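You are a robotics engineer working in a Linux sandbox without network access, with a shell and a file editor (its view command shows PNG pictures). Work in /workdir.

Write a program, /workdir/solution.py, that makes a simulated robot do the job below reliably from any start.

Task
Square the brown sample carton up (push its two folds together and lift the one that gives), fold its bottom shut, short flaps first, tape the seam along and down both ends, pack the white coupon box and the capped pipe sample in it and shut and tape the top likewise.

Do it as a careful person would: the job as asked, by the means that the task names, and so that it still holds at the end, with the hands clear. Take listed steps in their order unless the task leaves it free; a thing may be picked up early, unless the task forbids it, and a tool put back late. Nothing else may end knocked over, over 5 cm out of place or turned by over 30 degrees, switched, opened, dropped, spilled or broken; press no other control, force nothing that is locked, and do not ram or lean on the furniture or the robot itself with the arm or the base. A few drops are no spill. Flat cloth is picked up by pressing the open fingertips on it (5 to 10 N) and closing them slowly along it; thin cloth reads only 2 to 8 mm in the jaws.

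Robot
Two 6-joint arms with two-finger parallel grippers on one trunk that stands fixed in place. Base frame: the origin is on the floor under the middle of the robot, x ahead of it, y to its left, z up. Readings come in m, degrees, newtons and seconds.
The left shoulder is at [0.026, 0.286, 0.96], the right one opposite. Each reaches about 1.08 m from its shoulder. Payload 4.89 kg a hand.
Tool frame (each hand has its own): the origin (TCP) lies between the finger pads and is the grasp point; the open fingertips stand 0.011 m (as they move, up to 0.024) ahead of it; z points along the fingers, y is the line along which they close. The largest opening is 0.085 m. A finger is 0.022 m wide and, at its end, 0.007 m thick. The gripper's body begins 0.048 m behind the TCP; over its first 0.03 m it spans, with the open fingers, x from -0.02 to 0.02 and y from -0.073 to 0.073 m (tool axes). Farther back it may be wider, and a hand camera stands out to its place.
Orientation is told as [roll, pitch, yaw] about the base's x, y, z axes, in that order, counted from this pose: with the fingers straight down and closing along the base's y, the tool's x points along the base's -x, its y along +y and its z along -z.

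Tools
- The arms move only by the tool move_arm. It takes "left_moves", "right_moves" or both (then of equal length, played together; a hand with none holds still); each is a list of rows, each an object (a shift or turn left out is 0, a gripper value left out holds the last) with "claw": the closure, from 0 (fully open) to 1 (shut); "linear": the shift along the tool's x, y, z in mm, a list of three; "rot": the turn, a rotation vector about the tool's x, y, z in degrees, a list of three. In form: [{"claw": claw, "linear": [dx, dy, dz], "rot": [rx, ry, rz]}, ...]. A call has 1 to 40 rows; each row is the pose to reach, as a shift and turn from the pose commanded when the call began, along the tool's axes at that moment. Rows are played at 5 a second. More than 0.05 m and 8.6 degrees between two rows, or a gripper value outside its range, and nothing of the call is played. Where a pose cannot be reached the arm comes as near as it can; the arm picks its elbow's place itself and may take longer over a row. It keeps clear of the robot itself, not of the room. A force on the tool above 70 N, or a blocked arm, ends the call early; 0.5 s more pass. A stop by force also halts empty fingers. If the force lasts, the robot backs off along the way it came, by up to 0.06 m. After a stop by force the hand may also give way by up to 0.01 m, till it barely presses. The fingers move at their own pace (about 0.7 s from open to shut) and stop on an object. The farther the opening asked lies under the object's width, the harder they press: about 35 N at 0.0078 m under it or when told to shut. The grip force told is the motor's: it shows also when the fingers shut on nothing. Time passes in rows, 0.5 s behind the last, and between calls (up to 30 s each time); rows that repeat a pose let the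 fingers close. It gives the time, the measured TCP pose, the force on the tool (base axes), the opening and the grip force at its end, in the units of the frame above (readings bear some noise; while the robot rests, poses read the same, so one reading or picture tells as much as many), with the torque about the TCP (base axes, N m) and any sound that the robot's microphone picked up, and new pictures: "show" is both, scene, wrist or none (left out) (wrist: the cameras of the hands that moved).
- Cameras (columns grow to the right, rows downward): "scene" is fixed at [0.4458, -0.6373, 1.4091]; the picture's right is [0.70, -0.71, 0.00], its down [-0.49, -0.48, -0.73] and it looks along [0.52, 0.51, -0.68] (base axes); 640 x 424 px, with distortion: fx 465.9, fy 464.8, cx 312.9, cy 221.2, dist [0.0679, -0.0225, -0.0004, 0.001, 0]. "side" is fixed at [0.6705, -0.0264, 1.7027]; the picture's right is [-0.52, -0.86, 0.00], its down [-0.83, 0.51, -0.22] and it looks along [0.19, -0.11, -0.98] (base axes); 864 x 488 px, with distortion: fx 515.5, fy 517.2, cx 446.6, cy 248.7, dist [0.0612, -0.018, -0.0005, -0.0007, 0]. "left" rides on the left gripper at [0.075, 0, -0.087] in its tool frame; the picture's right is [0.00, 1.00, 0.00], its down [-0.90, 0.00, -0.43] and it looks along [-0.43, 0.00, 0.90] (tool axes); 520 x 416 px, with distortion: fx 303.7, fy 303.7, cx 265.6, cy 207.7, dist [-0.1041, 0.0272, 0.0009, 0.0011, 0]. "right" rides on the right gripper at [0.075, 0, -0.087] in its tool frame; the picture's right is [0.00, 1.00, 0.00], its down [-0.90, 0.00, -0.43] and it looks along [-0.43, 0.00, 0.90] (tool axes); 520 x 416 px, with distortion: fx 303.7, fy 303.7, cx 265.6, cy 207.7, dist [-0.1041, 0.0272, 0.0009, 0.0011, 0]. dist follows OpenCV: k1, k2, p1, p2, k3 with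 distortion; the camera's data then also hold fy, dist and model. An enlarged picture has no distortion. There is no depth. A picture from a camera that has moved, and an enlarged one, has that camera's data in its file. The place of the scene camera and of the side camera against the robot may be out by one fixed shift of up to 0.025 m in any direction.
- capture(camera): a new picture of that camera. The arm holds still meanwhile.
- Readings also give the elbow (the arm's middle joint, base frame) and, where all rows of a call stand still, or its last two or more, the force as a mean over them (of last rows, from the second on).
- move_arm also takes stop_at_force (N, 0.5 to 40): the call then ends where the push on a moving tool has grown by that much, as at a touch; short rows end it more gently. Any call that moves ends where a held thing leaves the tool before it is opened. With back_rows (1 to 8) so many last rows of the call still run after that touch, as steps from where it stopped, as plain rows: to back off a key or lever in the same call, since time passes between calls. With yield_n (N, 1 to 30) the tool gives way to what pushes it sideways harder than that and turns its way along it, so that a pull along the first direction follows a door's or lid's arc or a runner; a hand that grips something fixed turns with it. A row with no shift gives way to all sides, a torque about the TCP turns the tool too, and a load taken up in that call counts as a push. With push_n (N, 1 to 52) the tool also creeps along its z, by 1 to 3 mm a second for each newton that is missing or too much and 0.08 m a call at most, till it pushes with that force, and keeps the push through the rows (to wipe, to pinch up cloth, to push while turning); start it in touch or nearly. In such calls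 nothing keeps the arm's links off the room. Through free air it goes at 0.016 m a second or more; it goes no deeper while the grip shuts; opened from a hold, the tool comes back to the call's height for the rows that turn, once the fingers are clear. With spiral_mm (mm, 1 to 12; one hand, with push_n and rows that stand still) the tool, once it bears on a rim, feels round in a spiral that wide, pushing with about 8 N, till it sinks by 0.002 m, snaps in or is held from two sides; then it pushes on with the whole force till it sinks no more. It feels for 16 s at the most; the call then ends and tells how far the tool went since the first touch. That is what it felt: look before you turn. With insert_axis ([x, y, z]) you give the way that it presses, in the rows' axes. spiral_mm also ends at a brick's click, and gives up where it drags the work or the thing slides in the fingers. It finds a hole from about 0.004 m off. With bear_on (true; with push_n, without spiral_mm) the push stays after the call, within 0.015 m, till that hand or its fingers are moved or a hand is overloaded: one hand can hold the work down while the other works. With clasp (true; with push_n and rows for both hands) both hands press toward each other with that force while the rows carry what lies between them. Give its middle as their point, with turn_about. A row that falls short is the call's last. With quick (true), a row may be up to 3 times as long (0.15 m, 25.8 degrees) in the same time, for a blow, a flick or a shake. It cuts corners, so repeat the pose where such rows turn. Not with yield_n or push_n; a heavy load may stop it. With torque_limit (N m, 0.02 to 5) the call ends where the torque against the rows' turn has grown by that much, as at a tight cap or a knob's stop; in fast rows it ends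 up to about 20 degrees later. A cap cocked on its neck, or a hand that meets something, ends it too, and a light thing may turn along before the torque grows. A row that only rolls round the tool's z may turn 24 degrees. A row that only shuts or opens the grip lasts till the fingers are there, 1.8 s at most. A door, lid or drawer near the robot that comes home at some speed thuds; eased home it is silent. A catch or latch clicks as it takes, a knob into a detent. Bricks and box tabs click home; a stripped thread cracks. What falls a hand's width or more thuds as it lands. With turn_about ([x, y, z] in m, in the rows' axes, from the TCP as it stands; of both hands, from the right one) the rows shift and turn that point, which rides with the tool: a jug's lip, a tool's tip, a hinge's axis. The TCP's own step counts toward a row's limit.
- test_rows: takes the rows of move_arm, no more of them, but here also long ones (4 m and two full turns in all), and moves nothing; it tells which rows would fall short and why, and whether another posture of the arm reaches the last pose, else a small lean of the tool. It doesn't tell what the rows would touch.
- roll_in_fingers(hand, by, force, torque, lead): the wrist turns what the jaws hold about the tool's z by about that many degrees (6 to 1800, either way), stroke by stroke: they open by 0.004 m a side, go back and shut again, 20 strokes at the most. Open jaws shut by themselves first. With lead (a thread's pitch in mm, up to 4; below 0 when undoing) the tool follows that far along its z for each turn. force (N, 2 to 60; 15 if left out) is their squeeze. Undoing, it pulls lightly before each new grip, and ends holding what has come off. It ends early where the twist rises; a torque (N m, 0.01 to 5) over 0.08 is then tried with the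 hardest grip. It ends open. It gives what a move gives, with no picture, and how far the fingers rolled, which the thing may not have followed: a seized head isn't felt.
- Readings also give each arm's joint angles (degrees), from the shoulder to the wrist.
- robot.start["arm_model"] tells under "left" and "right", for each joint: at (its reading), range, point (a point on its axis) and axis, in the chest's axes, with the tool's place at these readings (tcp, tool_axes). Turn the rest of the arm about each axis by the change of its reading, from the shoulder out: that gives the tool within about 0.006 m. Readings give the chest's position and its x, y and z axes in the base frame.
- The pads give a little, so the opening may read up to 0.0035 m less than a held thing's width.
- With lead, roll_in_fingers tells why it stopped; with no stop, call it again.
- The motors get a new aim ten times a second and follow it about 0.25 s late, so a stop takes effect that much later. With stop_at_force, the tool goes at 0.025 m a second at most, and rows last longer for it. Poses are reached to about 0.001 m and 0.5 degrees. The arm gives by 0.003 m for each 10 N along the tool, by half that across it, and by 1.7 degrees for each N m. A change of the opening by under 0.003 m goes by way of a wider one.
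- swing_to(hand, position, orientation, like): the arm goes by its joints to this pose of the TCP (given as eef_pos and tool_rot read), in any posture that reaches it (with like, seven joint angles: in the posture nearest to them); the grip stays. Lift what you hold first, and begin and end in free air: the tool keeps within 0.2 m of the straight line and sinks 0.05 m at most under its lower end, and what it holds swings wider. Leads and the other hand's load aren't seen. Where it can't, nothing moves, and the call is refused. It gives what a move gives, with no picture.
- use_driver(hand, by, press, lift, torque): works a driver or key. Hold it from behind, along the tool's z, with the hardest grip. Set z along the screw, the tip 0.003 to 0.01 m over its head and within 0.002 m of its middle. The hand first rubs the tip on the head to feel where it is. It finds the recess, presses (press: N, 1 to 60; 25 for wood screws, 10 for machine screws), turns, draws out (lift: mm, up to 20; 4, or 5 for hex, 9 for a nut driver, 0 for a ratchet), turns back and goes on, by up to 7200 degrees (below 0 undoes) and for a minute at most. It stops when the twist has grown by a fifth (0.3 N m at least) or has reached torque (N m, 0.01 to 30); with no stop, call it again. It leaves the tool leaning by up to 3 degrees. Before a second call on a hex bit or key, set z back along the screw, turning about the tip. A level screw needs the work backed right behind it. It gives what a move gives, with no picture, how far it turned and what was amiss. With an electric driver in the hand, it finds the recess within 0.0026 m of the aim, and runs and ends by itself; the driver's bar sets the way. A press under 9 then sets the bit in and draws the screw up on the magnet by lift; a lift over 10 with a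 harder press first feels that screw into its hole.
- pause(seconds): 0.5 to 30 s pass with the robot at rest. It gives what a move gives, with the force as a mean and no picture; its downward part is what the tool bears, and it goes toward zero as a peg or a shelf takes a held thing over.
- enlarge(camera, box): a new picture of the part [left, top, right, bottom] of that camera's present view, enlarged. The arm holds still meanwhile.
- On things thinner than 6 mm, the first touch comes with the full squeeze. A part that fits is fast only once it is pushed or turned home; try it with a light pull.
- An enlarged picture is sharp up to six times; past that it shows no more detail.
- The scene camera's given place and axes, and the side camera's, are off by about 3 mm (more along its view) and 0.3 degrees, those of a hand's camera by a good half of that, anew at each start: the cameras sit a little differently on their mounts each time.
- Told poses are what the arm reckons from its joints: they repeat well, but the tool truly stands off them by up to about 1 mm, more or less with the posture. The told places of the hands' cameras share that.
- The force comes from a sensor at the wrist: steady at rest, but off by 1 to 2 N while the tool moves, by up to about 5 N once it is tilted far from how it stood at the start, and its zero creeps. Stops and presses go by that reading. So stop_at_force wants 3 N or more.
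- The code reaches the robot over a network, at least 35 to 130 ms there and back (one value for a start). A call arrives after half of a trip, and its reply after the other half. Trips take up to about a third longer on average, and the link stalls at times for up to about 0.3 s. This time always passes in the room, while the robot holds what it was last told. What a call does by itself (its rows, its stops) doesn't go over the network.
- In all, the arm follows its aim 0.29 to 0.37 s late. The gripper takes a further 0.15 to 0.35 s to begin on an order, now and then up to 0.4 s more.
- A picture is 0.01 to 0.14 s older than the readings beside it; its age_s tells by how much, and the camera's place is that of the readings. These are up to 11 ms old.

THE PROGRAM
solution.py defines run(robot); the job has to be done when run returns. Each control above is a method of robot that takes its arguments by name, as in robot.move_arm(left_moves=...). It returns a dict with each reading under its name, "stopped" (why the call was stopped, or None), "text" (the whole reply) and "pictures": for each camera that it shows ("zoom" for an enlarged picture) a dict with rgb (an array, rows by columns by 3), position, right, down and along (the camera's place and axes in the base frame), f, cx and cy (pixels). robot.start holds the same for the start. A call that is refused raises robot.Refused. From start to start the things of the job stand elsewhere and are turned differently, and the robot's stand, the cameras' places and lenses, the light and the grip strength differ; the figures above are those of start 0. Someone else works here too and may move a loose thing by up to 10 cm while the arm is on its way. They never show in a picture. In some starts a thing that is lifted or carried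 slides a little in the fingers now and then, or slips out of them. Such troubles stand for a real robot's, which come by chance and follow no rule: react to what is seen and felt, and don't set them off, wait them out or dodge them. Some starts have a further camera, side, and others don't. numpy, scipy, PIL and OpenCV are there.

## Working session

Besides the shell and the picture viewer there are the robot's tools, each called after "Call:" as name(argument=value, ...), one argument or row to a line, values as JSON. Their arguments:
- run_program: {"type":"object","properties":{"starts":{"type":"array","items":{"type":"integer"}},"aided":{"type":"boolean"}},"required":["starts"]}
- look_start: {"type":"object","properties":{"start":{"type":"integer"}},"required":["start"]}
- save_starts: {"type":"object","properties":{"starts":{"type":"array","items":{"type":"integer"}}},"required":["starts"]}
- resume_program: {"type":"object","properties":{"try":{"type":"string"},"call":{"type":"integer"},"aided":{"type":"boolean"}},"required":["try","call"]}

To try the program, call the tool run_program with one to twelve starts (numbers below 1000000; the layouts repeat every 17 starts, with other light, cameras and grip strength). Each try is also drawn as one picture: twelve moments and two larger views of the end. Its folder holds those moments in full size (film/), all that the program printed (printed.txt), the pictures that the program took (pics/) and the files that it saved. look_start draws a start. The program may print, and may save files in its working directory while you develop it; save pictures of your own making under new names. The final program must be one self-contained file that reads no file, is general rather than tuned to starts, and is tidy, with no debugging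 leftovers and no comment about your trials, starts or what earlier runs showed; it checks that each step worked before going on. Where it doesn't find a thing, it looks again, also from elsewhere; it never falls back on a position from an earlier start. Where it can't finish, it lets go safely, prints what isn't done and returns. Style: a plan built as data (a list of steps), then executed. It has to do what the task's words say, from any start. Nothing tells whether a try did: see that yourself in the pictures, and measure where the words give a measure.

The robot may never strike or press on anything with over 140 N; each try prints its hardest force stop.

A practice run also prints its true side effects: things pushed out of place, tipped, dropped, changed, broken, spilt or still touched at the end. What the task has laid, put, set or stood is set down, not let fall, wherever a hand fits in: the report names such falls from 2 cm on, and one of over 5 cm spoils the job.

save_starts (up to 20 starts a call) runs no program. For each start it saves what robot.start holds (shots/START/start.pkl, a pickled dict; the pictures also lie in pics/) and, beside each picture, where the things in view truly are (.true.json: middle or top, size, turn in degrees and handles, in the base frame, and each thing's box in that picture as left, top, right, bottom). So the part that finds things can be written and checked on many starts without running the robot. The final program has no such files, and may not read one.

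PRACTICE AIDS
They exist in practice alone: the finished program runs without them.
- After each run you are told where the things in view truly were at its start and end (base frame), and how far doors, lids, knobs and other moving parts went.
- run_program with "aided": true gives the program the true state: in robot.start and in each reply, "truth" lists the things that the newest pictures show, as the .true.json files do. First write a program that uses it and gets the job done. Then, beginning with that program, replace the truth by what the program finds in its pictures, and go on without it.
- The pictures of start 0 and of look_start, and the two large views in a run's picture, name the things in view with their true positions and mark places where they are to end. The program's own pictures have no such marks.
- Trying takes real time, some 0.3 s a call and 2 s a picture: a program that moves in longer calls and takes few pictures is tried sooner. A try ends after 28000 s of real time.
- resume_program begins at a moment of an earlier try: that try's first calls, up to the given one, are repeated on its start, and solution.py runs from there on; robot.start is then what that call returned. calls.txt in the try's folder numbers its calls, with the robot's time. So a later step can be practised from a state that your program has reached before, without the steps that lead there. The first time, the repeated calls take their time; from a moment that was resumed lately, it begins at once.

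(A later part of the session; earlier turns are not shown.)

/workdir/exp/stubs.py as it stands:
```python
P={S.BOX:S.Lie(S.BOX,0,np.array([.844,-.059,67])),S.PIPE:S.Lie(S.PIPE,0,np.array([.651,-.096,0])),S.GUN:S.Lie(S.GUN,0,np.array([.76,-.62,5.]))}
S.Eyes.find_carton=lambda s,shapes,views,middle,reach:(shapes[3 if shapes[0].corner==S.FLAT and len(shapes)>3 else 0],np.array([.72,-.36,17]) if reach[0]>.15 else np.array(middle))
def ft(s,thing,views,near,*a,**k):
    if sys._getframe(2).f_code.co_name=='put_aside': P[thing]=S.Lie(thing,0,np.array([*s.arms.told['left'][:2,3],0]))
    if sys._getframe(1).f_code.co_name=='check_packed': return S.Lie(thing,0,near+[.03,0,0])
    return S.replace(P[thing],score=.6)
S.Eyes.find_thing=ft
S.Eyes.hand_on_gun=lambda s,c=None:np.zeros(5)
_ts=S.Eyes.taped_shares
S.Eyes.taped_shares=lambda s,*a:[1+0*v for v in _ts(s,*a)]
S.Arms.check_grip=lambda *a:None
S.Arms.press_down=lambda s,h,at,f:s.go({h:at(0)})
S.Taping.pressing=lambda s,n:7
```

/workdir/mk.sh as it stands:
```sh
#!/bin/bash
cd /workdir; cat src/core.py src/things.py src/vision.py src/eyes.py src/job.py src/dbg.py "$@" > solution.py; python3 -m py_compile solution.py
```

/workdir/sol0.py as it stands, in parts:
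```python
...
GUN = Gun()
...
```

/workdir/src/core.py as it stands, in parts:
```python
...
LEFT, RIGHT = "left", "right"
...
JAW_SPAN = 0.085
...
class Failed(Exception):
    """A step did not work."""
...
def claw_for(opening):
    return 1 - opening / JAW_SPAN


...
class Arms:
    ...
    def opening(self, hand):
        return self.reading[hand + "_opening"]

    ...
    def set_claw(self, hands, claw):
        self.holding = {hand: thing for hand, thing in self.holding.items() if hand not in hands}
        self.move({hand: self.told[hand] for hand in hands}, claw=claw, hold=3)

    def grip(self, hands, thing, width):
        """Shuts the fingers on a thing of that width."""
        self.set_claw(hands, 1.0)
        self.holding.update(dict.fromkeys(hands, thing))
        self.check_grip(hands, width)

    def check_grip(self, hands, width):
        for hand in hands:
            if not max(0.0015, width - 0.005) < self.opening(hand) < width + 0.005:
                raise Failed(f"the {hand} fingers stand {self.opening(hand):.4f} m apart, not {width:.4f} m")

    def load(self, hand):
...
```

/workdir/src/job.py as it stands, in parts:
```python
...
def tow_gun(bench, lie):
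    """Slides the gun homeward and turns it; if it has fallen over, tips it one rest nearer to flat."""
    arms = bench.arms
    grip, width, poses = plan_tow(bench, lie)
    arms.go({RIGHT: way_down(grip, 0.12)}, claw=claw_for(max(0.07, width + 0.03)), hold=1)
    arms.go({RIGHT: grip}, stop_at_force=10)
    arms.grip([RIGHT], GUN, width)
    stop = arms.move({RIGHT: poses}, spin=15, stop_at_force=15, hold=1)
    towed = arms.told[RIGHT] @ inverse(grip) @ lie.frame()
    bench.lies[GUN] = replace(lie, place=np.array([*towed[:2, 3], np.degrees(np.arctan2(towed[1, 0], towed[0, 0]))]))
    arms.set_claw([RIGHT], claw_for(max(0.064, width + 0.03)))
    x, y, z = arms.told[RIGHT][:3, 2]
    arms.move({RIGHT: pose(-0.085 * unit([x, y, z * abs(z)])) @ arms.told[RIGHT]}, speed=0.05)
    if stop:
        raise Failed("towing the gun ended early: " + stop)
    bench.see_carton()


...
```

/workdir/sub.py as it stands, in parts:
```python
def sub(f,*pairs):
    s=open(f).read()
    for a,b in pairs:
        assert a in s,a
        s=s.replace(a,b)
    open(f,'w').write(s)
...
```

```bash
cd /workdir && cat rl.sh; cut -c1-230 runs/063_start33/log.txt | head -120
```

```text
#!/bin/bash
# rl.sh run from to : compact log (right hand only unless L=1)
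cd /workdir; awk -v a=$2 -v b=$3 '/^#/{n=substr($1,2)+0} n>=a&&n<=b' runs/$1/log.txt | sed 's/; the commanded pose is now the measured one//; s/array//; s/W=[0-9.]* //; s/[bflr][tb]=-*[0-9]* //g' | { [ -z "$L" ] && sed 's/ L\[[^R]*R\[/R[/' || cat; } | cut -c1-170
#88  L[635,167,1160] F[-0.6,-0.2,-0.5] o85.3 R[636,-233,1160] F[-0.7,-0.8,-0.2] o85.3 W=87.4 bb=50 bt=2 fb=47 lb=91 lt=1 rb=92 C[707,30,866] y171 t90
#89  L[636,168,1160] F[-0.6,0.1,-0.7] o85.3 R[635,-232,1160] F[-1.0,-1.1,-0.1] o85.3 W=87.4 bb=50 bt=2 fb=47 lb=91 lt=1 rb=92 C[707,30,866] y171 t90
  look1 carton [ 0.692  -0.046  -9.4224] [0.27] 90.0 (90.0, 50.0) (0.0, 0.0) err (array([-2.4, -0.2, -0.5]), 171.0, 90) 0.4s
#92  R[635,-232,1160] F[-1.2,-1.3,-0.6] o85.3 W=87.4 bb=50 bt=2 fb=47 lb=91 lt=1 rb=92 C[707,30,866] y171 t90
#93  R[698,-394,1060] F[-0.5,-0.8,0.4] o85.3 W=87.4 bb=50 bt=2 fb=47 lb=91 lt=1 rb=92 C[707,30,866] y171 t90
  look3 tape gun None [0.02, 0.02, 0.05, 0.06, 0.06, 0.06, 0.05, 0.05, 0.04, 0.03, 0.02] err None 11.0s
#96  R[698,-393,1060] F[-0.8,-0.9,0.1] o85.3 W=87.4 bb=50 bt=2 fb=47 lb=91 lt=1 rb=92 C[707,30,866] y171 t90
#97  R[651,-500,1060] F[-0.3,-0.6,0.2] o85.3 W=87.4 bb=50 fb=47 lb=91 rb=92 C[707,30,866] y171 t90
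  look4 tape gun None [0.08, 0.07, 0.02, 0.1, 0.11, 0.12, 0.12, 0.14, 0.1, 0.1, 0.13] err None 18.9s
#99  R[651,-500,1060] F[-0.6,-1.1,0.5] o85.3 W=87.4 bb=50 fb=47 lb=91 rb=92 C[707,30,866] y171 t90
#100  R[570,-271,1060] F[-0.2,-1.2,0.4] o85.3 W=87.4 bb=50 bt=2 fb=47 lb=91 lt=1 rb=92 C[707,30,866] y171 t90
  look5 tape gun None [0.06, 0.09, 0.12, 0.09, 0.1, 0.1, 0.11, 0.12, 0.27, 0.13, 0.12] err None 22.2s
#102  R[570,-271,1060] F[-0.9,-1.0,0.7] o85.3 W=87.4 bb=50 bt=2 fb=47 lb=91 lt=1 rb=92 C[707,30,866] y171 t90
#103  R[820,-250,1059] F[-0.8,-1.3,0.4] o85.3 W=87.4 bb=50 bt=2 fb=47 lb=91 lt=1 rb=92 C[707,30,866] y171 t90
  look6 tape gun (3, array([   0.976,    0.049, -115.211])) [0.18, 0.22, 0.19, 0.37, 0.19, 0.15, 0.18, 0.2, 0.23, 0.2, 0.25] err (array([-0.9, -4.6,  0.4]), -116.0, 90) 18.4s
#105  R[820,-250,1059] F[-0.8,-1.7,0.7] o85.3 W=87.4 bb=50 bt=2 fb=47 lb=91 lt=1 rb=92 C[707,30,866] y171 t90
#106  R[865,-210,1060] F[-1.3,-1.3,-0.2] o85.3 W=87.4 bb=50 bt=2 fb=47 lb=91 lt=1 rb=92 C[707,30,866] y171 t90
  look7 tape gun (3, array([   0.978 ,    0.05  , -115.5402])) [0.18, 0.18, 0.32, 0.48, 0.32, 0.22, 0.2, 0.26, 0.31, 0.21, 0.37] err (array([ 0.5, -3.5,  0.4]), -116.0, 90) 18.1s
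#108  R[865,-210,1060] F[-1.2,-1.1,0.1] o85.3 W=87.4 bb=50 bt=2 fb=47 lb=91 lt=1 rb=92 C[707,30,866] y171 t90
#109  R[865,-301,1060] F[-1.0,-1.1,-0.1] o85.3 W=87.4 bb=50 bt=2 fb=47 lb=91 lt=1 rb=92 C[707,30,866] y171 t90
#111  R[865,-300,1060] F[-1.3,-1.0,-0.3] o85.3 W=87.4 bb=50 bt=2 fb=47 lb=91 lt=1 rb=92 C[707,30,866] y171 t90
#112  R[865,-358,1060] F[-1.6,-1.5,-0.6] o85.3 W=87.4 bb=50 bt=2 fb=47 lb=91 lt=1 rb=92 C[707,30,866] y171 t90
#114  R[865,-358,1060] F[-1.6,-1.4,-0.6] o85.3 W=87.4 bb=50 bt=2 fb=47 lb=91 lt=1 rb=92 C[707,30,866] y171 t90
#115  R[865,-177,1060] F[-0.9,-1.6,0.1] o85.3 W=87.4 bb=50 bt=2 fb=47 lb=91 lt=1 rb=92 C[707,30,866] y171 t90
  look10 tape gun (3, array([   0.975 ,    0.053 , -113.8944])) [0.13, 0.14, 0.22, 0.37, 0.2, 0.14, 0.14, 0.12, 0.11, 0.1, 0.11] err (array([ 0.4, -0.9,  0.4]), -116.0, 90) 23.0s
>> tow 3 [   0.975     0.053  -113.8944] ([0.963, -0.044, 0.789], -116.0, 90) C [0.707, 0.03] 171.0
#118 test_rows W=87.4 bb=50 bt=2 fb=47 lb=91 lt=1 rb=92 C[707,30,866] y171 t90
#119 test_rows W=87.4 bb=50 bt=2 fb=47 lb=91 lt=1 rb=92 C[707,30,866] y171 t90
#120 test_rows W=87.4 bb=50 bt=2 fb=47 lb=91 lt=1 rb=92 C[707,30,866] y171 t90
#121 test_rows W=87.4 bb=50 bt=2 fb=47 lb=91 lt=1 rb=92 C[707,30,866] y171 t90
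#122 test_rows W=87.4 bb=50 bt=2 fb=47 lb=91 lt=1 rb=92 C[707,30,866] y171 t90
#123 test_rows W=87.4 bb=50 bt=2 fb=47 lb=91 lt=1 rb=92 C[707,30,866] y171 t90
#124 test_rows W=87.4 bb=50 bt=2 fb=47 lb=91 lt=1 rb=92 C[707,30,866] y171 t90
#125 test_rows W=87.4 bb=50 bt=2 fb=47 lb=91 lt=1 rb=92 C[707,30,866] y171 t90
#126 test_rows W=87.4 bb=50 bt=2 fb=47 lb=91 lt=1 rb=92 C[707,30,866] y171 t90
#127 test_rows W=87.4 bb=50 bt=2 fb=47 lb=91 lt=1 rb=92 C[707,30,866] y171 t90
#128  R[947,-77,948] F[-0.8,-1.4,-0.4] o85.3 W=87.4 bb=50 bt=2 fb=47 lb=91 lt=1 rb=92 C[707,30,866] y171 t90
#129  R[947,-77,830] F[-2.3,-0.9,3.7] o85.3 W=87.4 bb=50 bt=2 fb=47 lb=91 lt=1 rb=92 C[707,30,866] y171 t90
#130  R[948,-77,829] F[-2.1,-1.7,3.0] o61.5 g33 W=87.4 bb=50 bt=2 fb=47 lb=91 lt=1 rb=92 C[707,30,866] y171 t90
!! Trouble at 'right': the right fingers stand 0.0615 m apart, not 0.0540 m
#131  R[968,-211,849] F[-1.0,-0.8,-4.4] o61.5 W=87.4 bb=50 bt=2 fb=47 lb=91 lt=1 rb=92 C[707,30,866] y171 t90
#132  L[635,167,1160] F[-0.3,-0.5,-1.1] o85.3 R[966,-211,1012] F[-1.2,-1.1,-4.0] o61.5 | right hand out of reach, approached as far as the arm can: row 5 (row 5: joint 3 at its end (1 is at the shoulder); short by 0.028 m and 0.0 
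#133  L[635,168,1160] F[-0.6,-0.6,-1.0] o85.3 R[966,-211,1012] F[-1.2,-1.3,-4.3] o61.5 W=87.4 bb=50 bt=2 fb=47 lb=91 lt=1 rb=92 C[707,30,866] y171 t90
#134  L[635,166,1160] F[-0.6,-0.5,-0.7] o85.3 R[966,-211,1012] F[-0.9,-1.4,-4.4] o61.5 W=87.4 bb=50 bt=2 fb=47 lb=91 lt=1 rb=92 C[707,30,866] y171 t90
#135  R[962,-216,1011] F[-0.8,-1.2,-4.5] o61.5 | right hand out of reach, approached as far as the arm can: row 1 (row 1: joint 3 at its end (1 is at the shoulder); short by 0.004 m and 3.0 degrees) W=87.4 bb=50 bt=2 fb=47 lb=91 l
!! Trouble at 'let go': a move ended early: the pose is out of reach
#136  L[635,167,1160] F[-0.5,-0.2,-0.5] o85.3 R[960,-216,1020] F[-0.9,-1.2,-4.7] o61.5 | right hand out of reach, approached as far as the arm can: row 1 (row 1: joint 3 at its end (1 is at the shoulder); short by 0.02 m and 0.0 d
#137  L[635,167,1160] F[-1.1,-0.5,-0.6] o85.3 R[634,-234,1160] F[-1.3,-1.3,-0.1] o85.3 | heard: thud W=87.4 bb=50 bt=2 fb=47 lb=91 lt=1 rb=92 C[707,30,866] y171 t90
  look11 carton [ 0.691  -0.046  -9.4224] [0.27] 90.0 (90.0, 50.0) (0.0, 0.0) err (array([-3.4, -0.2, -0.5]), 171.0, 90) 0.3s
#140  R[635,-233,1160] F[-1.4,-1.7,-0.3] o85.3 W=87.4 bb=50 bt=2 fb=47 lb=91 lt=1 rb=92 C[707,30,866] y171 t90
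#141  R[698,-394,1060] F[-0.9,-1.2,0.3] o85.3 W=87.4 bb=50 bt=2 fb=47 lb=91 lt=1 rb=92 C[707,30,866] y171 t90
  look13 tape gun None [0.06, 0.04, 0.06, 0.04, 0.04, 0.04, 0.05, 0.04, 0.05, 0.06, 0.11] err ([0.977, -0.185, 0.98], -112.0, 92) 11.5s
#144  R[698,-394,1060] F[-0.3,-1.1,0.3] o85.3 W=87.4 bb=50 bt=2 fb=47 lb=91 lt=1 rb=92 C[707,30,866] y171 t90
#145  R[650,-500,1060] F[-0.3,-1.4,0.0] o85.3 W=87.4 bb=50 fb=47 lb=91 rb=92 C[707,30,866] y171 t90
  look14 tape gun None [0.14, 0.14, 0.12, 0.19, 0.18, 0.12, 0.11, 0.13, 0.16, 0.24, 0.14] err ([0.977, -0.185, 0.98], -112.0, 92) 17.6s
#147  R[650,-500,1060] F[-0.7,-0.9,0.2] o85.3 W=87.4 bb=50 fb=47 lb=91 rb=92 C[707,30,866] y171 t90
#148  R[570,-270,1060] F[-0.2,-1.2,0.1] o85.3 W=87.4 bb=50 bt=2 fb=47 lb=91 lt=1 rb=92 C[707,30,866] y171 t90
  look15 tape gun None [0.27, 0.29, 0.24, 0.27, 0.24, 0.25, 0.24, 0.23, 0.25, 0.29, 0.21] err ([0.977, -0.185, 0.98], -112.0, 92) 17.2s
#150  R[570,-270,1060] F[-0.4,-1.0,-0.1] o85.3 W=87.4 bb=50 bt=2 fb=47 lb=91 lt=1 rb=92 C[707,30,866] y171 t90
#151  R[820,-250,1059] F[-0.5,-1.1,-0.2] o85.3 W=87.4 bb=50 bt=2 fb=47 lb=91 lt=1 rb=92 C[707,30,866] y171 t90
  look16 tape gun (1, array([  1.051 ,  -0.188 , -78.4202])) [0.28, 0.49, 0.29, 0.25, 0.22, 0.25, 0.24, 0.23, 0.25, 0.25, 0.26] err (array([-2.5, -2.1, -1. ]), -79.0, 176) 17.8s
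#153  R[820,-250,1059] F[-0.8,-1.0,0.1] o85.3 W=87.4 bb=50 bt=2 fb=47 lb=91 lt=1 rb=92 C[707,30,866] y171 t90
#154  R[850,-162,1060] F[-0.3,-1.2,0.5] o85.3 W=87.4 bb=50 bt=2 fb=47 lb=91 lt=1 rb=92 C[707,30,866] y171 t90
#156  R[850,-162,1060] F[0.0,-1.4,0.7] o85.3 W=87.4 bb=50 bt=2 fb=47 lb=91 lt=1 rb=92 C[707,30,866] y171 t90
#157  R[851,-465,1060] F[-1.0,-1.4,-1.0] o85.3 W=87.4 bb=50 fb=47 lb=91 rb=92 C[707,30,866] y171 t90
#159  R[851,-465,1060] F[-0.8,-1.4,-0.4] o85.3 W=87.4 bb=50 fb=47 lb=91 rb=92 C[707,30,866] y171 t90
#160  R[851,-285,1060] F[-0.1,-1.2,0.0] o85.3 W=87.4 bb=50 bt=2 fb=47 lb=91 lt=1 rb=92 C[707,30,866] y171 t90
  look19 tape gun (1, array([  1.053 ,  -0.189 , -78.7162])) [0.27, 0.5, 0.24, 0.23, 0.2, 0.18, 0.16, 0.14, 0.13, 0.13, 0.11] err (array([-1. , -3.1, -1. ]), -79.0, 176) 27.0s
>> tow 1 [  1.053   -0.189  -78.7162] ([1.055, -0.283, 0.767], -79.0, 176) C [0.707, 0.03] 171.0
#163 test_rows W=87.4 bb=50 bt=2 fb=47 lb=91 lt=1 rb=92 C[707,30,866] y171 t90
#164 test_rows W=87.4 bb=50 bt=2 fb=47 lb=91 lt=1 rb=92 C[707,30,866] y171 t90
#165 test_rows W=87.4 bb=50 bt=2 fb=47 lb=91 lt=1 rb=92 C[707,30,866] y171 t90
#166 test_rows W=87.4 bb=50 bt=2 fb=47 lb=91 lt=1 rb=92 C[707,30,866] y171 t90
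#167 test_rows W=87.4 bb=50 bt=2 fb=47 lb=91 lt=1 rb=92 C[707,30,866] y171 t90
#168 test_rows W=87.4 bb=50 bt=2 fb=47 lb=91 lt=1 rb=92 C[707,30,866] y171 t90
#169 test_rows W=87.4 bb=50 bt=2 fb=47 lb=91 lt=1 rb=92 C[707,30,866] y171 t90
#170 test_rows W=87.4 bb=50 bt=2 fb=47 lb=91 lt=1 rb=92 C[707,30,866] y171 t90
#171 test_rows W=87.4 bb=50 bt=2 fb=47 lb=91 lt=1 rb=92 C[707,30,866] y171 t90
#172 test_rows W=87.4 bb=50 bt=2 fb=47 lb=91 lt=1 rb=92 C[707,30,866] y171 t90
#173 test_rows W=87.4 bb=50 bt=2 fb=47 lb=91 lt=1 rb=92 C[707,30,866] y171 t90
#174 test_rows W=87.4 bb=50 bt=2 fb=47 lb=91 lt=1 rb=92 C[707,30,866] y171 t90
#175 test_rows W=87.4 bb=50 bt=2 fb=47 lb=91 lt=1 rb=92 C[707,30,866] y171 t90
#176 test_rows W=87.4 bb=50 bt=2 fb=47 lb=91 lt=1 rb=92 C[707,30,866] y171 t90
#177 test_rows W=87.4 bb=50 bt=2 fb=47 lb=91 lt=1 rb=92 C[707,30,866] y171 t90
#178 test_rows W=87.4 bb=50 bt=2 fb=47 lb=91 lt=1 rb=92 C[707,30,866] y171 t90
#179 test_rows W=87.4 bb=50 bt=2 fb=47 lb=91 lt=1 rb=92 C[707,30,866] y171 t90
#180 test_rows W=87.4 bb=50 bt=2 fb=47 lb=91 lt=1 rb=92 C[707,30,866] y171 t90
#181 test_rows W=87.4 bb=50 bt=2 fb=47 lb=91 lt=1 rb=92 C[707,30,866] y171 t90
#182 test_rows W=87.4 bb=50 bt=2 fb=47 lb=91 lt=1 rb=92 C[707,30,866] y171 t90
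#183  R[1058,-218,889] F[-0.4,-1.9,-0.3] o69.9 W=87.4 bb=50 fb=47 lb=91 lt=1 rb=92 C[707,30,866] y171 t90
#184  R[1058,-219,773] F[-3.2,-2.2,5.8] o71.3 W=87.4 bb=50 fb=47 lb=91 lt=1 rb=92 C[707,30,866] y171 t90
#185  R[1060,-218,773] F[-3.1,-3.0,5.3] o38.9 g34 W=87.4 bb=50 fb=47 lb=91 lt=1 rb=92 C[707,30,866] y171 t90
!! Trouble at 'right': the right fingers stand 0.0389 m apart, not 0.0220 m
#186  L[635,168,1160] F[0.3,-0.3,-0.4] o85.3 R[1058,-218,933] F[0.0,-2.5,-4.6] o38.3 | right hand out of reach, approached as far as the arm can: row 5 (row 5: joint 3 at its end (1 is at the shoulder); short by 0.029 m and 0.0 de
#187  L[635,168,1160] F[0.4,-0.5,-0.7] o85.3 R[1058,-218,933] F[0.1,-2.1,-4.7] o38.3 W=87.4 bb=50 fb=47 lb=91 lt=1 rb=92 C[707,30,866] y171 t90
#188  L[635,168,1160] F[0.3,-0.5,-0.3] o85.3 R[1058,-218,933] F[-0.1,-2.0,-4.6] o38.3 W=87.4 bb=50 fb=47 lb=91 lt=1 rb=92 C[707,30,866] y171 t90
#189  R[855,-388,987] F[-1.0,-1.2,-4.5] o38.3 W=87.4 bb=50 bt=2 fb=47 lb=91 lt=1 rb=92 C[707,30,866] y171 t90
#190  R[785,-407,808] F[0.6,-1.5,-1.6] o23.5 | stopped in row 18 (right hand): the held thing left the tool; the commanded pose is now the measured one W=87.4 bb=50 bt=2 fb=47 lb=91 lt=1 rb=92 C[707,30,866] y171 t90
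#191  R[786,-408,809] F[0.5,-2.3,0.0] o56.0 W=87.4 bb=50 bt=2 fb=47 lt=1 rb=92 C[707,30,866] y171 t90
#192  R[785,-408,1041] F[0.3,-2.2,0.0] o56.0 W=87.4 bb=50 bt=2 fb=47 lb=91 lt=1 rb=92 C[707,30,866] y171 t90
#193  R[785,-408,1041] F[0.5,-2.4,-0.1] o56.0 W=87.4 bb=50 bt=2 fb=47 lb=91 lt=1 rb=92 C[707,30,866] y171 t90
#194  R[636,-234,1161] F[-0.1,-1.2,-0.4] o84.7 W=87.4 bb=50 bt=2 fb=47 lb=91 lt=1 rb=92 C[707,30,866] y171 t90
#195  L[635,168,1160] F[-0.4,0.1,-0.3] o85.3 R[636,-234,1161] F[-0.1,-1.0,-0.4] o84.7 W=87.4 bb=50 bt=2 fb=47 lb=91 lt=1 rb=92 C[707,30,866] y171 t90
#196  L[636,167,1160] F[-0.3,-0.1,-0.6] o85.3 R[635,-232,1160] F[-0.8,-1.0,-0.3] o84.7 W=87.4 bb=50 bt=2 fb=47 lb=91 lt=1 rb=92 C[707,30,866] y171 t90
  look20 carton [ 0.69   -0.046  -8.8681] [0.27] 90.0 (90.0, 50.0) (0.0, 0.0) err (array([-5.2, -0.1, -0.5]), 171.0, 90) 0.4s
#199  R[635,-232,1160] F[-0.6,-1.2,-0.4] o84.7 W=87.4 bb=50 bt=2 fb=47 lb=91 lt=1 rb=92 C[707,30,866] y171 t90
#200  R[698,-394,1060] F[0.0,-0.7,0.1] o84.7 W=87.4 bb=50 bt=2 fb=47 lb=91 lt=1 rb=92 C[707,30,866] y171 t90
  look22 tape gun (1, array([ 0.766 , -0.41  , -0.5919])) [0.21, 0.51, 0.29, 0.24, 0.26, 0.23, 0.24, 0.25, 0.26, 0.27, 0.26] err (array([-0.8, -2. , -1. ]), -1.0, 176) 11.3s
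#203  R[698,-394,1061] F[0.0,-1.0,0.1] o84.7 W=87.4 bb=50 bt=2 fb=47 lb=91 lt=1 rb=92 C[707,30,866] y171 t90
#204  R[731,-305,1060] F[0.7,-1.1,0.6] o84.7 W=87.4 bb=50 bt=2 fb=47 lb=91 lt=1 rb=92 C[707,30,866] y171 t90
#206  R[731,-305,1060] F[0.3,-1.1,0.7] o84.7 W=87.4 bb=50 bt=2 fb=47 lb=91 lt=1 rb=92 C[707,30,866] y171 t90
#207  R[732,-609,1061] F[-0.5,-1.7,-0.6] o84.7 W=87.4 bb=50 fb=47 lb=91 rb=92 C[707,30,866] y171 t90
#209  R[732,-609,1061] F[-0.5,-1.6,-0.5] o84.7 W=87.4 bb=50 fb=47 lb=91 rb=92 C[707,30,866] y171 t90
#210  R[732,-428,1061] F[-0.2,-1.2,0.3] o84.7 W=87.4 bb=50 bt=2 fb=47 lb=91 rb=92 C[707,30,866] y171 t90
  look25 tape gun (1, array([ 0.768 , -0.41  , -0.8878])) [0.24, 0.51, 0.2, 0.2, 0.16, 0.14, 0.12, 0.11, 0.1, 0.12, 0.13] err (array([ 1.1, -2.5, -1. ]), -1.0, 176) 26.8s
>> tow 1 [ 0.768  -0.41   -0.8878] ([0.862, -0.427, 0.767], -1.0, 176) C [0.707, 0.03] 171.0
#213 test_rows W=87.4 bb=50 bt=2 fb=47 lb=91 rb=92 C[707,30,866] y171 t90
#214  R[798,-410,890] F[0.0,-1.5,0.3] o69.9 W=87.4 bb=50 bt=2 fb=47 lb=91 lt=1 rb=92 C[707,30,866] y171 t90
#215  R[798,-410,771] F[0.1,-1.3,0.4] o69.9 W=87.4 bb=50 bt=2 fb=47 lb=91 lt=1 rb=92 C[707,30,866] y171 t90
#216  R[798,-410,771] F[0.1,-1.3,0.7] o22.0 g36 W=87.4 bb=50 bt=2 fb=47 lb=91 lt=1 rb=92 C[707,30,866] y171 t90
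```

```bash
cd /workdir && cat src/things.py
```

```text
# ---------------------------------------------------------------- the things of the job

CARD = 0.0036
HALF_LENGTH, HALF_WIDTH = 0.11, 0.075
SHORT_HINGE, LONG_HINGE, FLAP = 0.047, 0.0505, 0.075
BOTTOM, TOP = "bottom", "top"
OPEN, HALF_SHUT, SHUT = 0.0, 47.0, 90.0
FLAT, SQUARE = 2.0, 90.0
TAPE_WIDTH, TAPE_LEG = 0.048, 0.05
LYING = np.column_stack([Y, Z, X])


@dataclass(frozen=True, eq=False)
class Carton:
    """The carton's shape. Its own x runs along the seams, its z from the bottom to the top.

    attitude: its own axes in the frame of its place on the table
    corner: the angle between two walls at the folds
    bottom, top: how far the short and the long flaps of that end are folded in
    """
    attitude: np.ndarray
    corner: float = FLAT
    bottom: tuple = (OPEN, OPEN)
    top: tuple = (OPEN, OPEN)
    name = "carton"

    def panels(self):
        """The corners of each wall and of its bottom and top flap, around the carton's middle."""
        slant = HALF_WIDTH * np.array([-cos(self.corner), sin(self.corner), 0])
        posts = [i * HALF_LENGTH * X + j * slant for i, j in ((-1, -1), (1, -1), (1, 1), (-1, 1))]
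        panels = []
        for k in range(4):
            is_long = k % 2 == 0
            along = unit(posts[(k + 1) % 4] - posts[k])
            out = np.cross(along, Z)
            a, b = posts[k] + out * CARD / 2, posts[(k + 1) % 4] + out * CARD / 2
            hinge = Z * (LONG_HINGE if is_long else SHORT_HINGE)
            slot = along * (0.002 if is_long else 0.004)
            panels.append([a - hinge, b - hinge, b + hinge, a + hinge])
            for sign, folds in ((-1, self.bottom), (1, self.top)):
                flap = FLAP * (sign * Z * cos(folds[is_long]) - out * sin(folds[is_long]))
                c, d = a + slot + sign * hinge, b - slot + sign * hinge
                panels.append([c, d, d + flap, c + flap])
        return np.array(panels) @ self.attitude.T

    def middle_height(self):
        return max(CARD / 2 * abs(unit(np.cross(b - a, d - a))[2]) - min(a[2], b[2], c[2], d[2])
                   for a, b, c, d in self.panels())

    def turned(self, axis, degrees):
        return replace(self, attitude=rot(axis, degrees) @ self.attitude)

    def folded(self, end, short, long):
        return replace(self, **{end: (short, long)})


def ring(centre, radius, height, count=16):
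    return np.array([[centre[0], centre[1], height] + radius * rot(Z, 360 * k / count) @ X for k in range(count)])


def grid(xs, ys, *heights):
    return np.array(list(itertools.product(xs, ys, heights)))


class Thing:
    """A loose thing: points all over its outside, and the attitudes in which it can lie, the usual one first."""

    def __init__(self, name, hull, attitudes):
        self.name, self.hull = name, np.vstack(hull)
        self.rests = [self.resting(attitude) for attitude in attitudes]

    def resting(self, attitude):
        """Its own frame over a place on the table when it touches the table in that attitude."""
        return pose(-Z * (self.hull @ attitude[2]).min(), attitude)


class Gun(Thing):
    """The tape gun: x runs from the handle to the nose, y to the blade's side, z up from its side plate."""
    FLAT, FACE_DOWN, ON_ROLLER, *ON_ROLL = range(11)
    height = 0.029
    handle, handle_half_size, handle_rounding = np.array([0.003, 0, 0.032]), np.array([0.065, 0.011, 0.017]), 0.007
    roll, roll_radius = np.array([0.129, 0.0265, 0.0]), 0.054
    roller, roller_radius = np.array([0.2355, -0.0325, 0.0]), 0.012
    plate = np.array([[55, -15, 0], [55, 41, 0], [160, 42, 0], [241, -29, 0], [235, -39, 0], [190, -27, 0]]) / 1000
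    middle = np.array([0.094, 0.018, 0.029])
    grasp = pose([0.043, 0, 0.03], pitched(35))

    def __init__(self):
        rims = [ring(centre, radius, self.height + z, 36) for z in (-0.025, 0.025)
                for centre, radius in ((self.roll, self.roll_radius), (self.roller, self.roller_radius))]
        on_roll = [rot(Y, pitch) @ rot(X, -90) for pitch in np.linspace(-21, 49.5, len(self.ON_ROLL))]
        super().__init__("tape gun", [grid([-0.06], (-0.011, 0.011), 0.017, 0.047), self.plate, *rims],
                         [np.eye(3), rot(Y, -3) @ rot(X, 180), rot(Y, -6.5) @ rot(X, 90), *on_roll])

    def shifted_grasp(self, shift):
        """The grasp moved by so many mm along the gun's x, y and z, and turned by degrees about its y and z."""
        return pose(self.grasp[:3, 3] + shift[:3] / 1000, rot(Z, shift[4]) @ rot(Y, shift[3]) @ self.grasp[:3, :3])


GUN = Gun()
BOX = Thing("coupon box", [grid(np.linspace(-0.045, 0.045, 9), (-0.025, 0, 0.025), -0.016, 0.016)],
            [np.eye(3), rot(X, 90)])
PIPE = Thing("pipe sample", [ring((0, 0), 0.0255, z, 24) for z in (-0.022, 0, 0.022)], [np.eye(3), rot(X, 90)])
SAMPLES = (BOX, PIPE)


@dataclass(frozen=True, eq=False)
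class Lie:
    """Where a loose thing lies, in which of its rests, and how well the pictures bear that out."""
    thing: Thing
    rest: int
    place: np.ndarray
    score: float = 0.0

    def frame(self):
        return on_table(self.place) @ self.thing.rests[self.rest]

    def size(self):
        return np.ptp(apply(self.thing.rests[self.rest], self.thing.hull), axis=0)

    def outline(self):
        return apply(self.frame(), self.thing.hull)[:, :2]

    def is_round(self):
        return self.thing is PIPE and self.rest == 0
```

```bash
cd /workdir && grep -n "check_grip" src/*.py exp/debug.py exp/stubs.py mock.py; cat sub.py; cat exp/p20.py; cat res.sh mk.sh
python3 - <<'E'
from sub import sub, between
sub('src/core.py',
('''    def grip(self, hands, thing, width):
        """Shuts the fingers on a thing of that width."""
        self.set_claw(hands, 1.0)
        self.holding.update(dict.fromkeys(hands, thing))
        self.check_grip(hands, width)

    def check_grip(self, hands, width):
        for hand in hands:
            if not max(0.0015, width - 0.005) < self.opening(hand) < width + 0.005:
                raise Failed(f"the {hand} fingers stand {self.opening(hand):.4f} m apart, not {width:.4f} m")
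''','''    def grip(self, hands, thing, width, slack=0.005):
        """Shuts the fingers on a thing of that width; opens them again if that is not what they meet."""
        before = min(self.opening(hand) for hand in hands)
        self.set_claw(hands, 1.0)
        for hand in hands:
            met = self.opening(hand)
            if not max(0.0015, width - 0.005) < met < width + slack:
                self.set_claw(hands, claw_for(before))
                raise Failed(f"the {hand} fingers shut to {met:.4f} m, not to {width:.4f} m")
        self.holding.update(dict.fromkeys(hands, thing))
'''),
('    return 1 - opening / JAW_SPAN','    return max(0.0, 1 - opening / JAW_SPAN)'))
sub('src/job.py', ('    arms.grip([RIGHT], GUN, width)\n','    arms.grip([RIGHT], GUN, width, slack=0.02)\n'))
E
```

```text
src/core.py:177:        self.check_grip(hands, width)
src/core.py:179:    def check_grip(self, hands, width):
exp/stubs.py:11:S.Arms.check_grip=lambda *a:None
def sub(f,*pairs):
    s=open(f).read()
    for a,b in pairs:
        assert a in s,a
        s=s.replace(a,b)
    open(f,'w').write(s)
def between(f,a,b,new):
    s=open(f).read(); i=s.index(a); j=s.index(b,i); open(f,'w').write(s[:i]+new+s[j:])
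def PRELUDE(bench,R):
    global tow_gun
    bench.arms.holding={}
    _tow=tow_gun
    def truth():
        R.capture(camera='scene'); t=R.truth.get('red tape gun'); c=R.truth.get('brown sample carton')
        return t and (t['centre'],t['yaw'],t['tilt']),'C',c['centre'][:2],c['yaw']
    def tow_gun(bench,lie):
        R.p('>> tow',lie.rest,lie.place,*truth()); _tow(bench,lie)
    bench.see_carton()
    for n in range(3):
        if succeeds(right_gun,bench,'right'): break
        succeeds(let_go,bench,'let go'); succeeds(lambda b:b.see_carton(),bench,'see')
    R.p('>> end',*truth())
    return 99
#!/bin/bash
# res.sh runprefix stepno  -> builds solution.py for resume, prints call number
cd /workdir; d=$(ls -d runs/${1}* | tail -1); f=$(find $d -name $(printf 'state%02d.pkl' $2))
echo "RESUME='$(base64 -w0 $f)'" > exp/resume.py; ./mk.sh exp/debug.py exp/resume.py $3; echo $d; grep "== $2 " $(find $d -name log.txt)
#!/bin/bash
cd /workdir; cat src/core.py src/things.py src/vision.py src/eyes.py src/job.py src/dbg.py "$@" > solution.py; python3 -m py_compile solution.py
```

```bash
cd /workdir && sed -i 's/^S.Arms.check_grip=.*/S.Arms.grip=lambda self,hands,thing,*a,**k:(self.set_claw(hands,1.0),self.holding.update(dict.fromkeys(hands,thing)))/' exp/stubs.py && cat src/{core,things,vision,eyes,job}.py > solution.py && awk 'length>120' solution.py; python3 mock.py 2>&1 | tail -5; ./mk.sh exp/debug.py exp/resume.py exp/p20.py; diff <(grep -v '^RESUME' runs/063_start33/solution.py) <(grep -v '^RESUME' solution.py) | head -50; cmp <(grep '^RESUME' runs/063_start33/solution.py) <(grep '^RESUME' solution.py) && echo same-state
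```

```text
grep: log.txt: No such file or directory
  reach right ['succeeds', 'stand_up', 'go'] [ 0.58  -0.258  0.792] 0.016
The carton is packed, shut and taped.
mock calls 288
99c99
<     return 1 - opening / JAW_SPAN
---
>     return max(0.0, 1 - opening / JAW_SPAN)
173,174c173,175
<     def grip(self, hands, thing, width):
<         """Shuts the fingers on a thing of that width."""
---
>     def grip(self, hands, thing, width, slack=0.005):
>         """Shuts the fingers on a thing of that width; opens them again if that is not what they meet."""
>         before = min(self.opening(hand) for hand in hands)
176,179d176
<         self.holding.update(dict.fromkeys(hands, thing))
<         self.check_grip(hands, width)
< 
<     def check_grip(self, hands, width):
181,182c178,182
<             if not max(0.0015, width - 0.005) < self.opening(hand) < width + 0.005:
<                 raise Failed(f"the {hand} fingers stand {self.opening(hand):.4f} m apart, not {width:.4f} m")
---
>             met = self.opening(hand)
>             if not max(0.0015, width - 0.005) < met < width + slack:
>                 self.set_claw(hands, claw_for(before))
>                 raise Failed(f"the {hand} fingers shut to {met:.4f} m, not to {width:.4f} m")
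>         self.holding.update(dict.fromkeys(hands, thing))
1235c1235
<     arms.grip([RIGHT], GUN, width)
---
>     arms.grip([RIGHT], GUN, width, slack=0.02)
same-state
```

Call:
resume_program(
  try="056_start33",
  call=432,
  aided=true,
)

```text
start 33: the program ran to its end; ended at 1487 s after 112 calls; force stops 0; side effects: none; picture: runs/064_start33/film.png
truly, at the start (base frame, m): brown sample carton middle [0.762, 0.065, 0.742], turned -68.0 degrees; white coupon box middle [0.812, 0.238, 0.756], turned 10.0 degrees; brown sample carton inside top [0.721, 0.049, 0.818], turned -68.0 degrees; capped pipe sample middle [0.707, 0.239, 0.762], turned -34.0 degrees; brown sample carton back bottom flap middle [0.735, -0.107, 0.751], turned to 0.0 degrees (shut 90.0, open 0.0); brown sample carton front bottom flap middle [0.68, 0.032, 0.742], turned to 0.0 degrees (shut 90.0, open 0.0); brown sample carton left bottom flap middle [0.67, 0.067, 0.748], turned to 0.0 degrees (shut 90.0, open 0.0); brown sample carton back wall middle [0.818, -0.074, 0.751], turned to 178.0 degrees (shut 90.0, open 0.0); brown sample carton left wall middle [0.749, 0.098, 0.748], turned to 2.0 degrees (shut 90.0, open 0.0); brown sample carton left top flap middle [0.828, 0.129, 0.748], turned to 0.0 degrees (shut 90.0, open 0.0)
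truly, at the end (base frame, m): brown sample carton middle [0.707, 0.03, 0.866], turned 171.0 degrees; white coupon box middle [0.812, 0.238, 0.756], turned 10.0 degrees; capped pipe sample middle [0.707, 0.239, 0.762], turned -34.0 degrees; brown sample carton front bottom flap middle [0.703, 0.003, 0.943], turned to 47.3 degrees (shut 90.0, open 0.0); brown sample carton right bottom flap middle [0.619, -0.036, 0.912], turned to 92.2 degrees (shut 90.0, open 0.0); brown sample carton back bottom flap middle [0.682, -0.092, 0.942], turned to 50.2 degrees (shut 90.0, open 0.0); red tape gun middle [0.827, -0.394, 0.769], turned -3.0 degrees; brown sample carton back wall middle [0.678, -0.121, 0.866], turned to 92.6 degrees (shut 90.0, open 0.0); brown sample carton left bottom flap middle [0.766, -0.055, 0.913], turned to 90.9 degrees (shut 90.0, open 0.0); brown sample carton right wall middle [0.582, -0.028, 0.866], turned to 87.4 degrees (shut 90.0, open 0.0); brown sample carton back top flap middle [0.678, -0.119, 0.778], turned to 2.1 degrees (shut 90.0, open 0.0); brown sample carton left wall middle [0.803, -0.062, 0.866], turned to 87.4 degrees (shut 90.0, open 0.0); brown sample carton front top flap middle [0.707, 0.03, 0.778], turned to -0.0 degrees (shut 90.0, open 0.0); brown sample carton right top flap middle [0.582, -0.028, 0.782], turned to -0.4 degrees (shut 90.0, open 0.0); brown sample carton left top flap middle [0.802, -0.062, 0.782], turned to 1.4 degrees (shut 90.0, open 0.0)
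truly, parts that move: brown sample carton back bottom flap turns from 90 (shut) to 0 (open) degrees: 0 at the start, 0 to 50.2 on the way, 50.2 at the end; brown sample carton front bottom flap turns from 90 (shut) to 0 (open) degrees: 0 at the start, 0 to 47.3 on the way, 47.3 at the end; brown sample carton left bottom flap turns from 90 (shut) to 0 (open) degrees: 0 at the start, 0 to 90.9 on the way, 90.9 at the end; brown sample carton back wall turns from 90 (shut) to 0 (open) degrees: 178 at the start, 92.6 to 178 on the way, 92.6 at the end; brown sample carton left wall turns from 90 (shut) to 0 (open) degrees: 2 at the start, 2 to 87.4 on the way, 87.4 at the end; brown sample carton left top flap turns from 90 (shut) to 0 (open) degrees: 0 at the start, 0 to 1.4 on the way, 1.4 at the end; brown sample carton right bottom flap turns from 90 (shut) to 0 (open) degrees: 92.2 at the start, 92.2 to 92.2 on the way, 92.2 at the end; brown sample carton right wall turns from 90 (shut) to 0 (open) degrees: 87.4 at the start, 87.4 to 87.4 on the way, 87.4 at the end
('DONE',)
```

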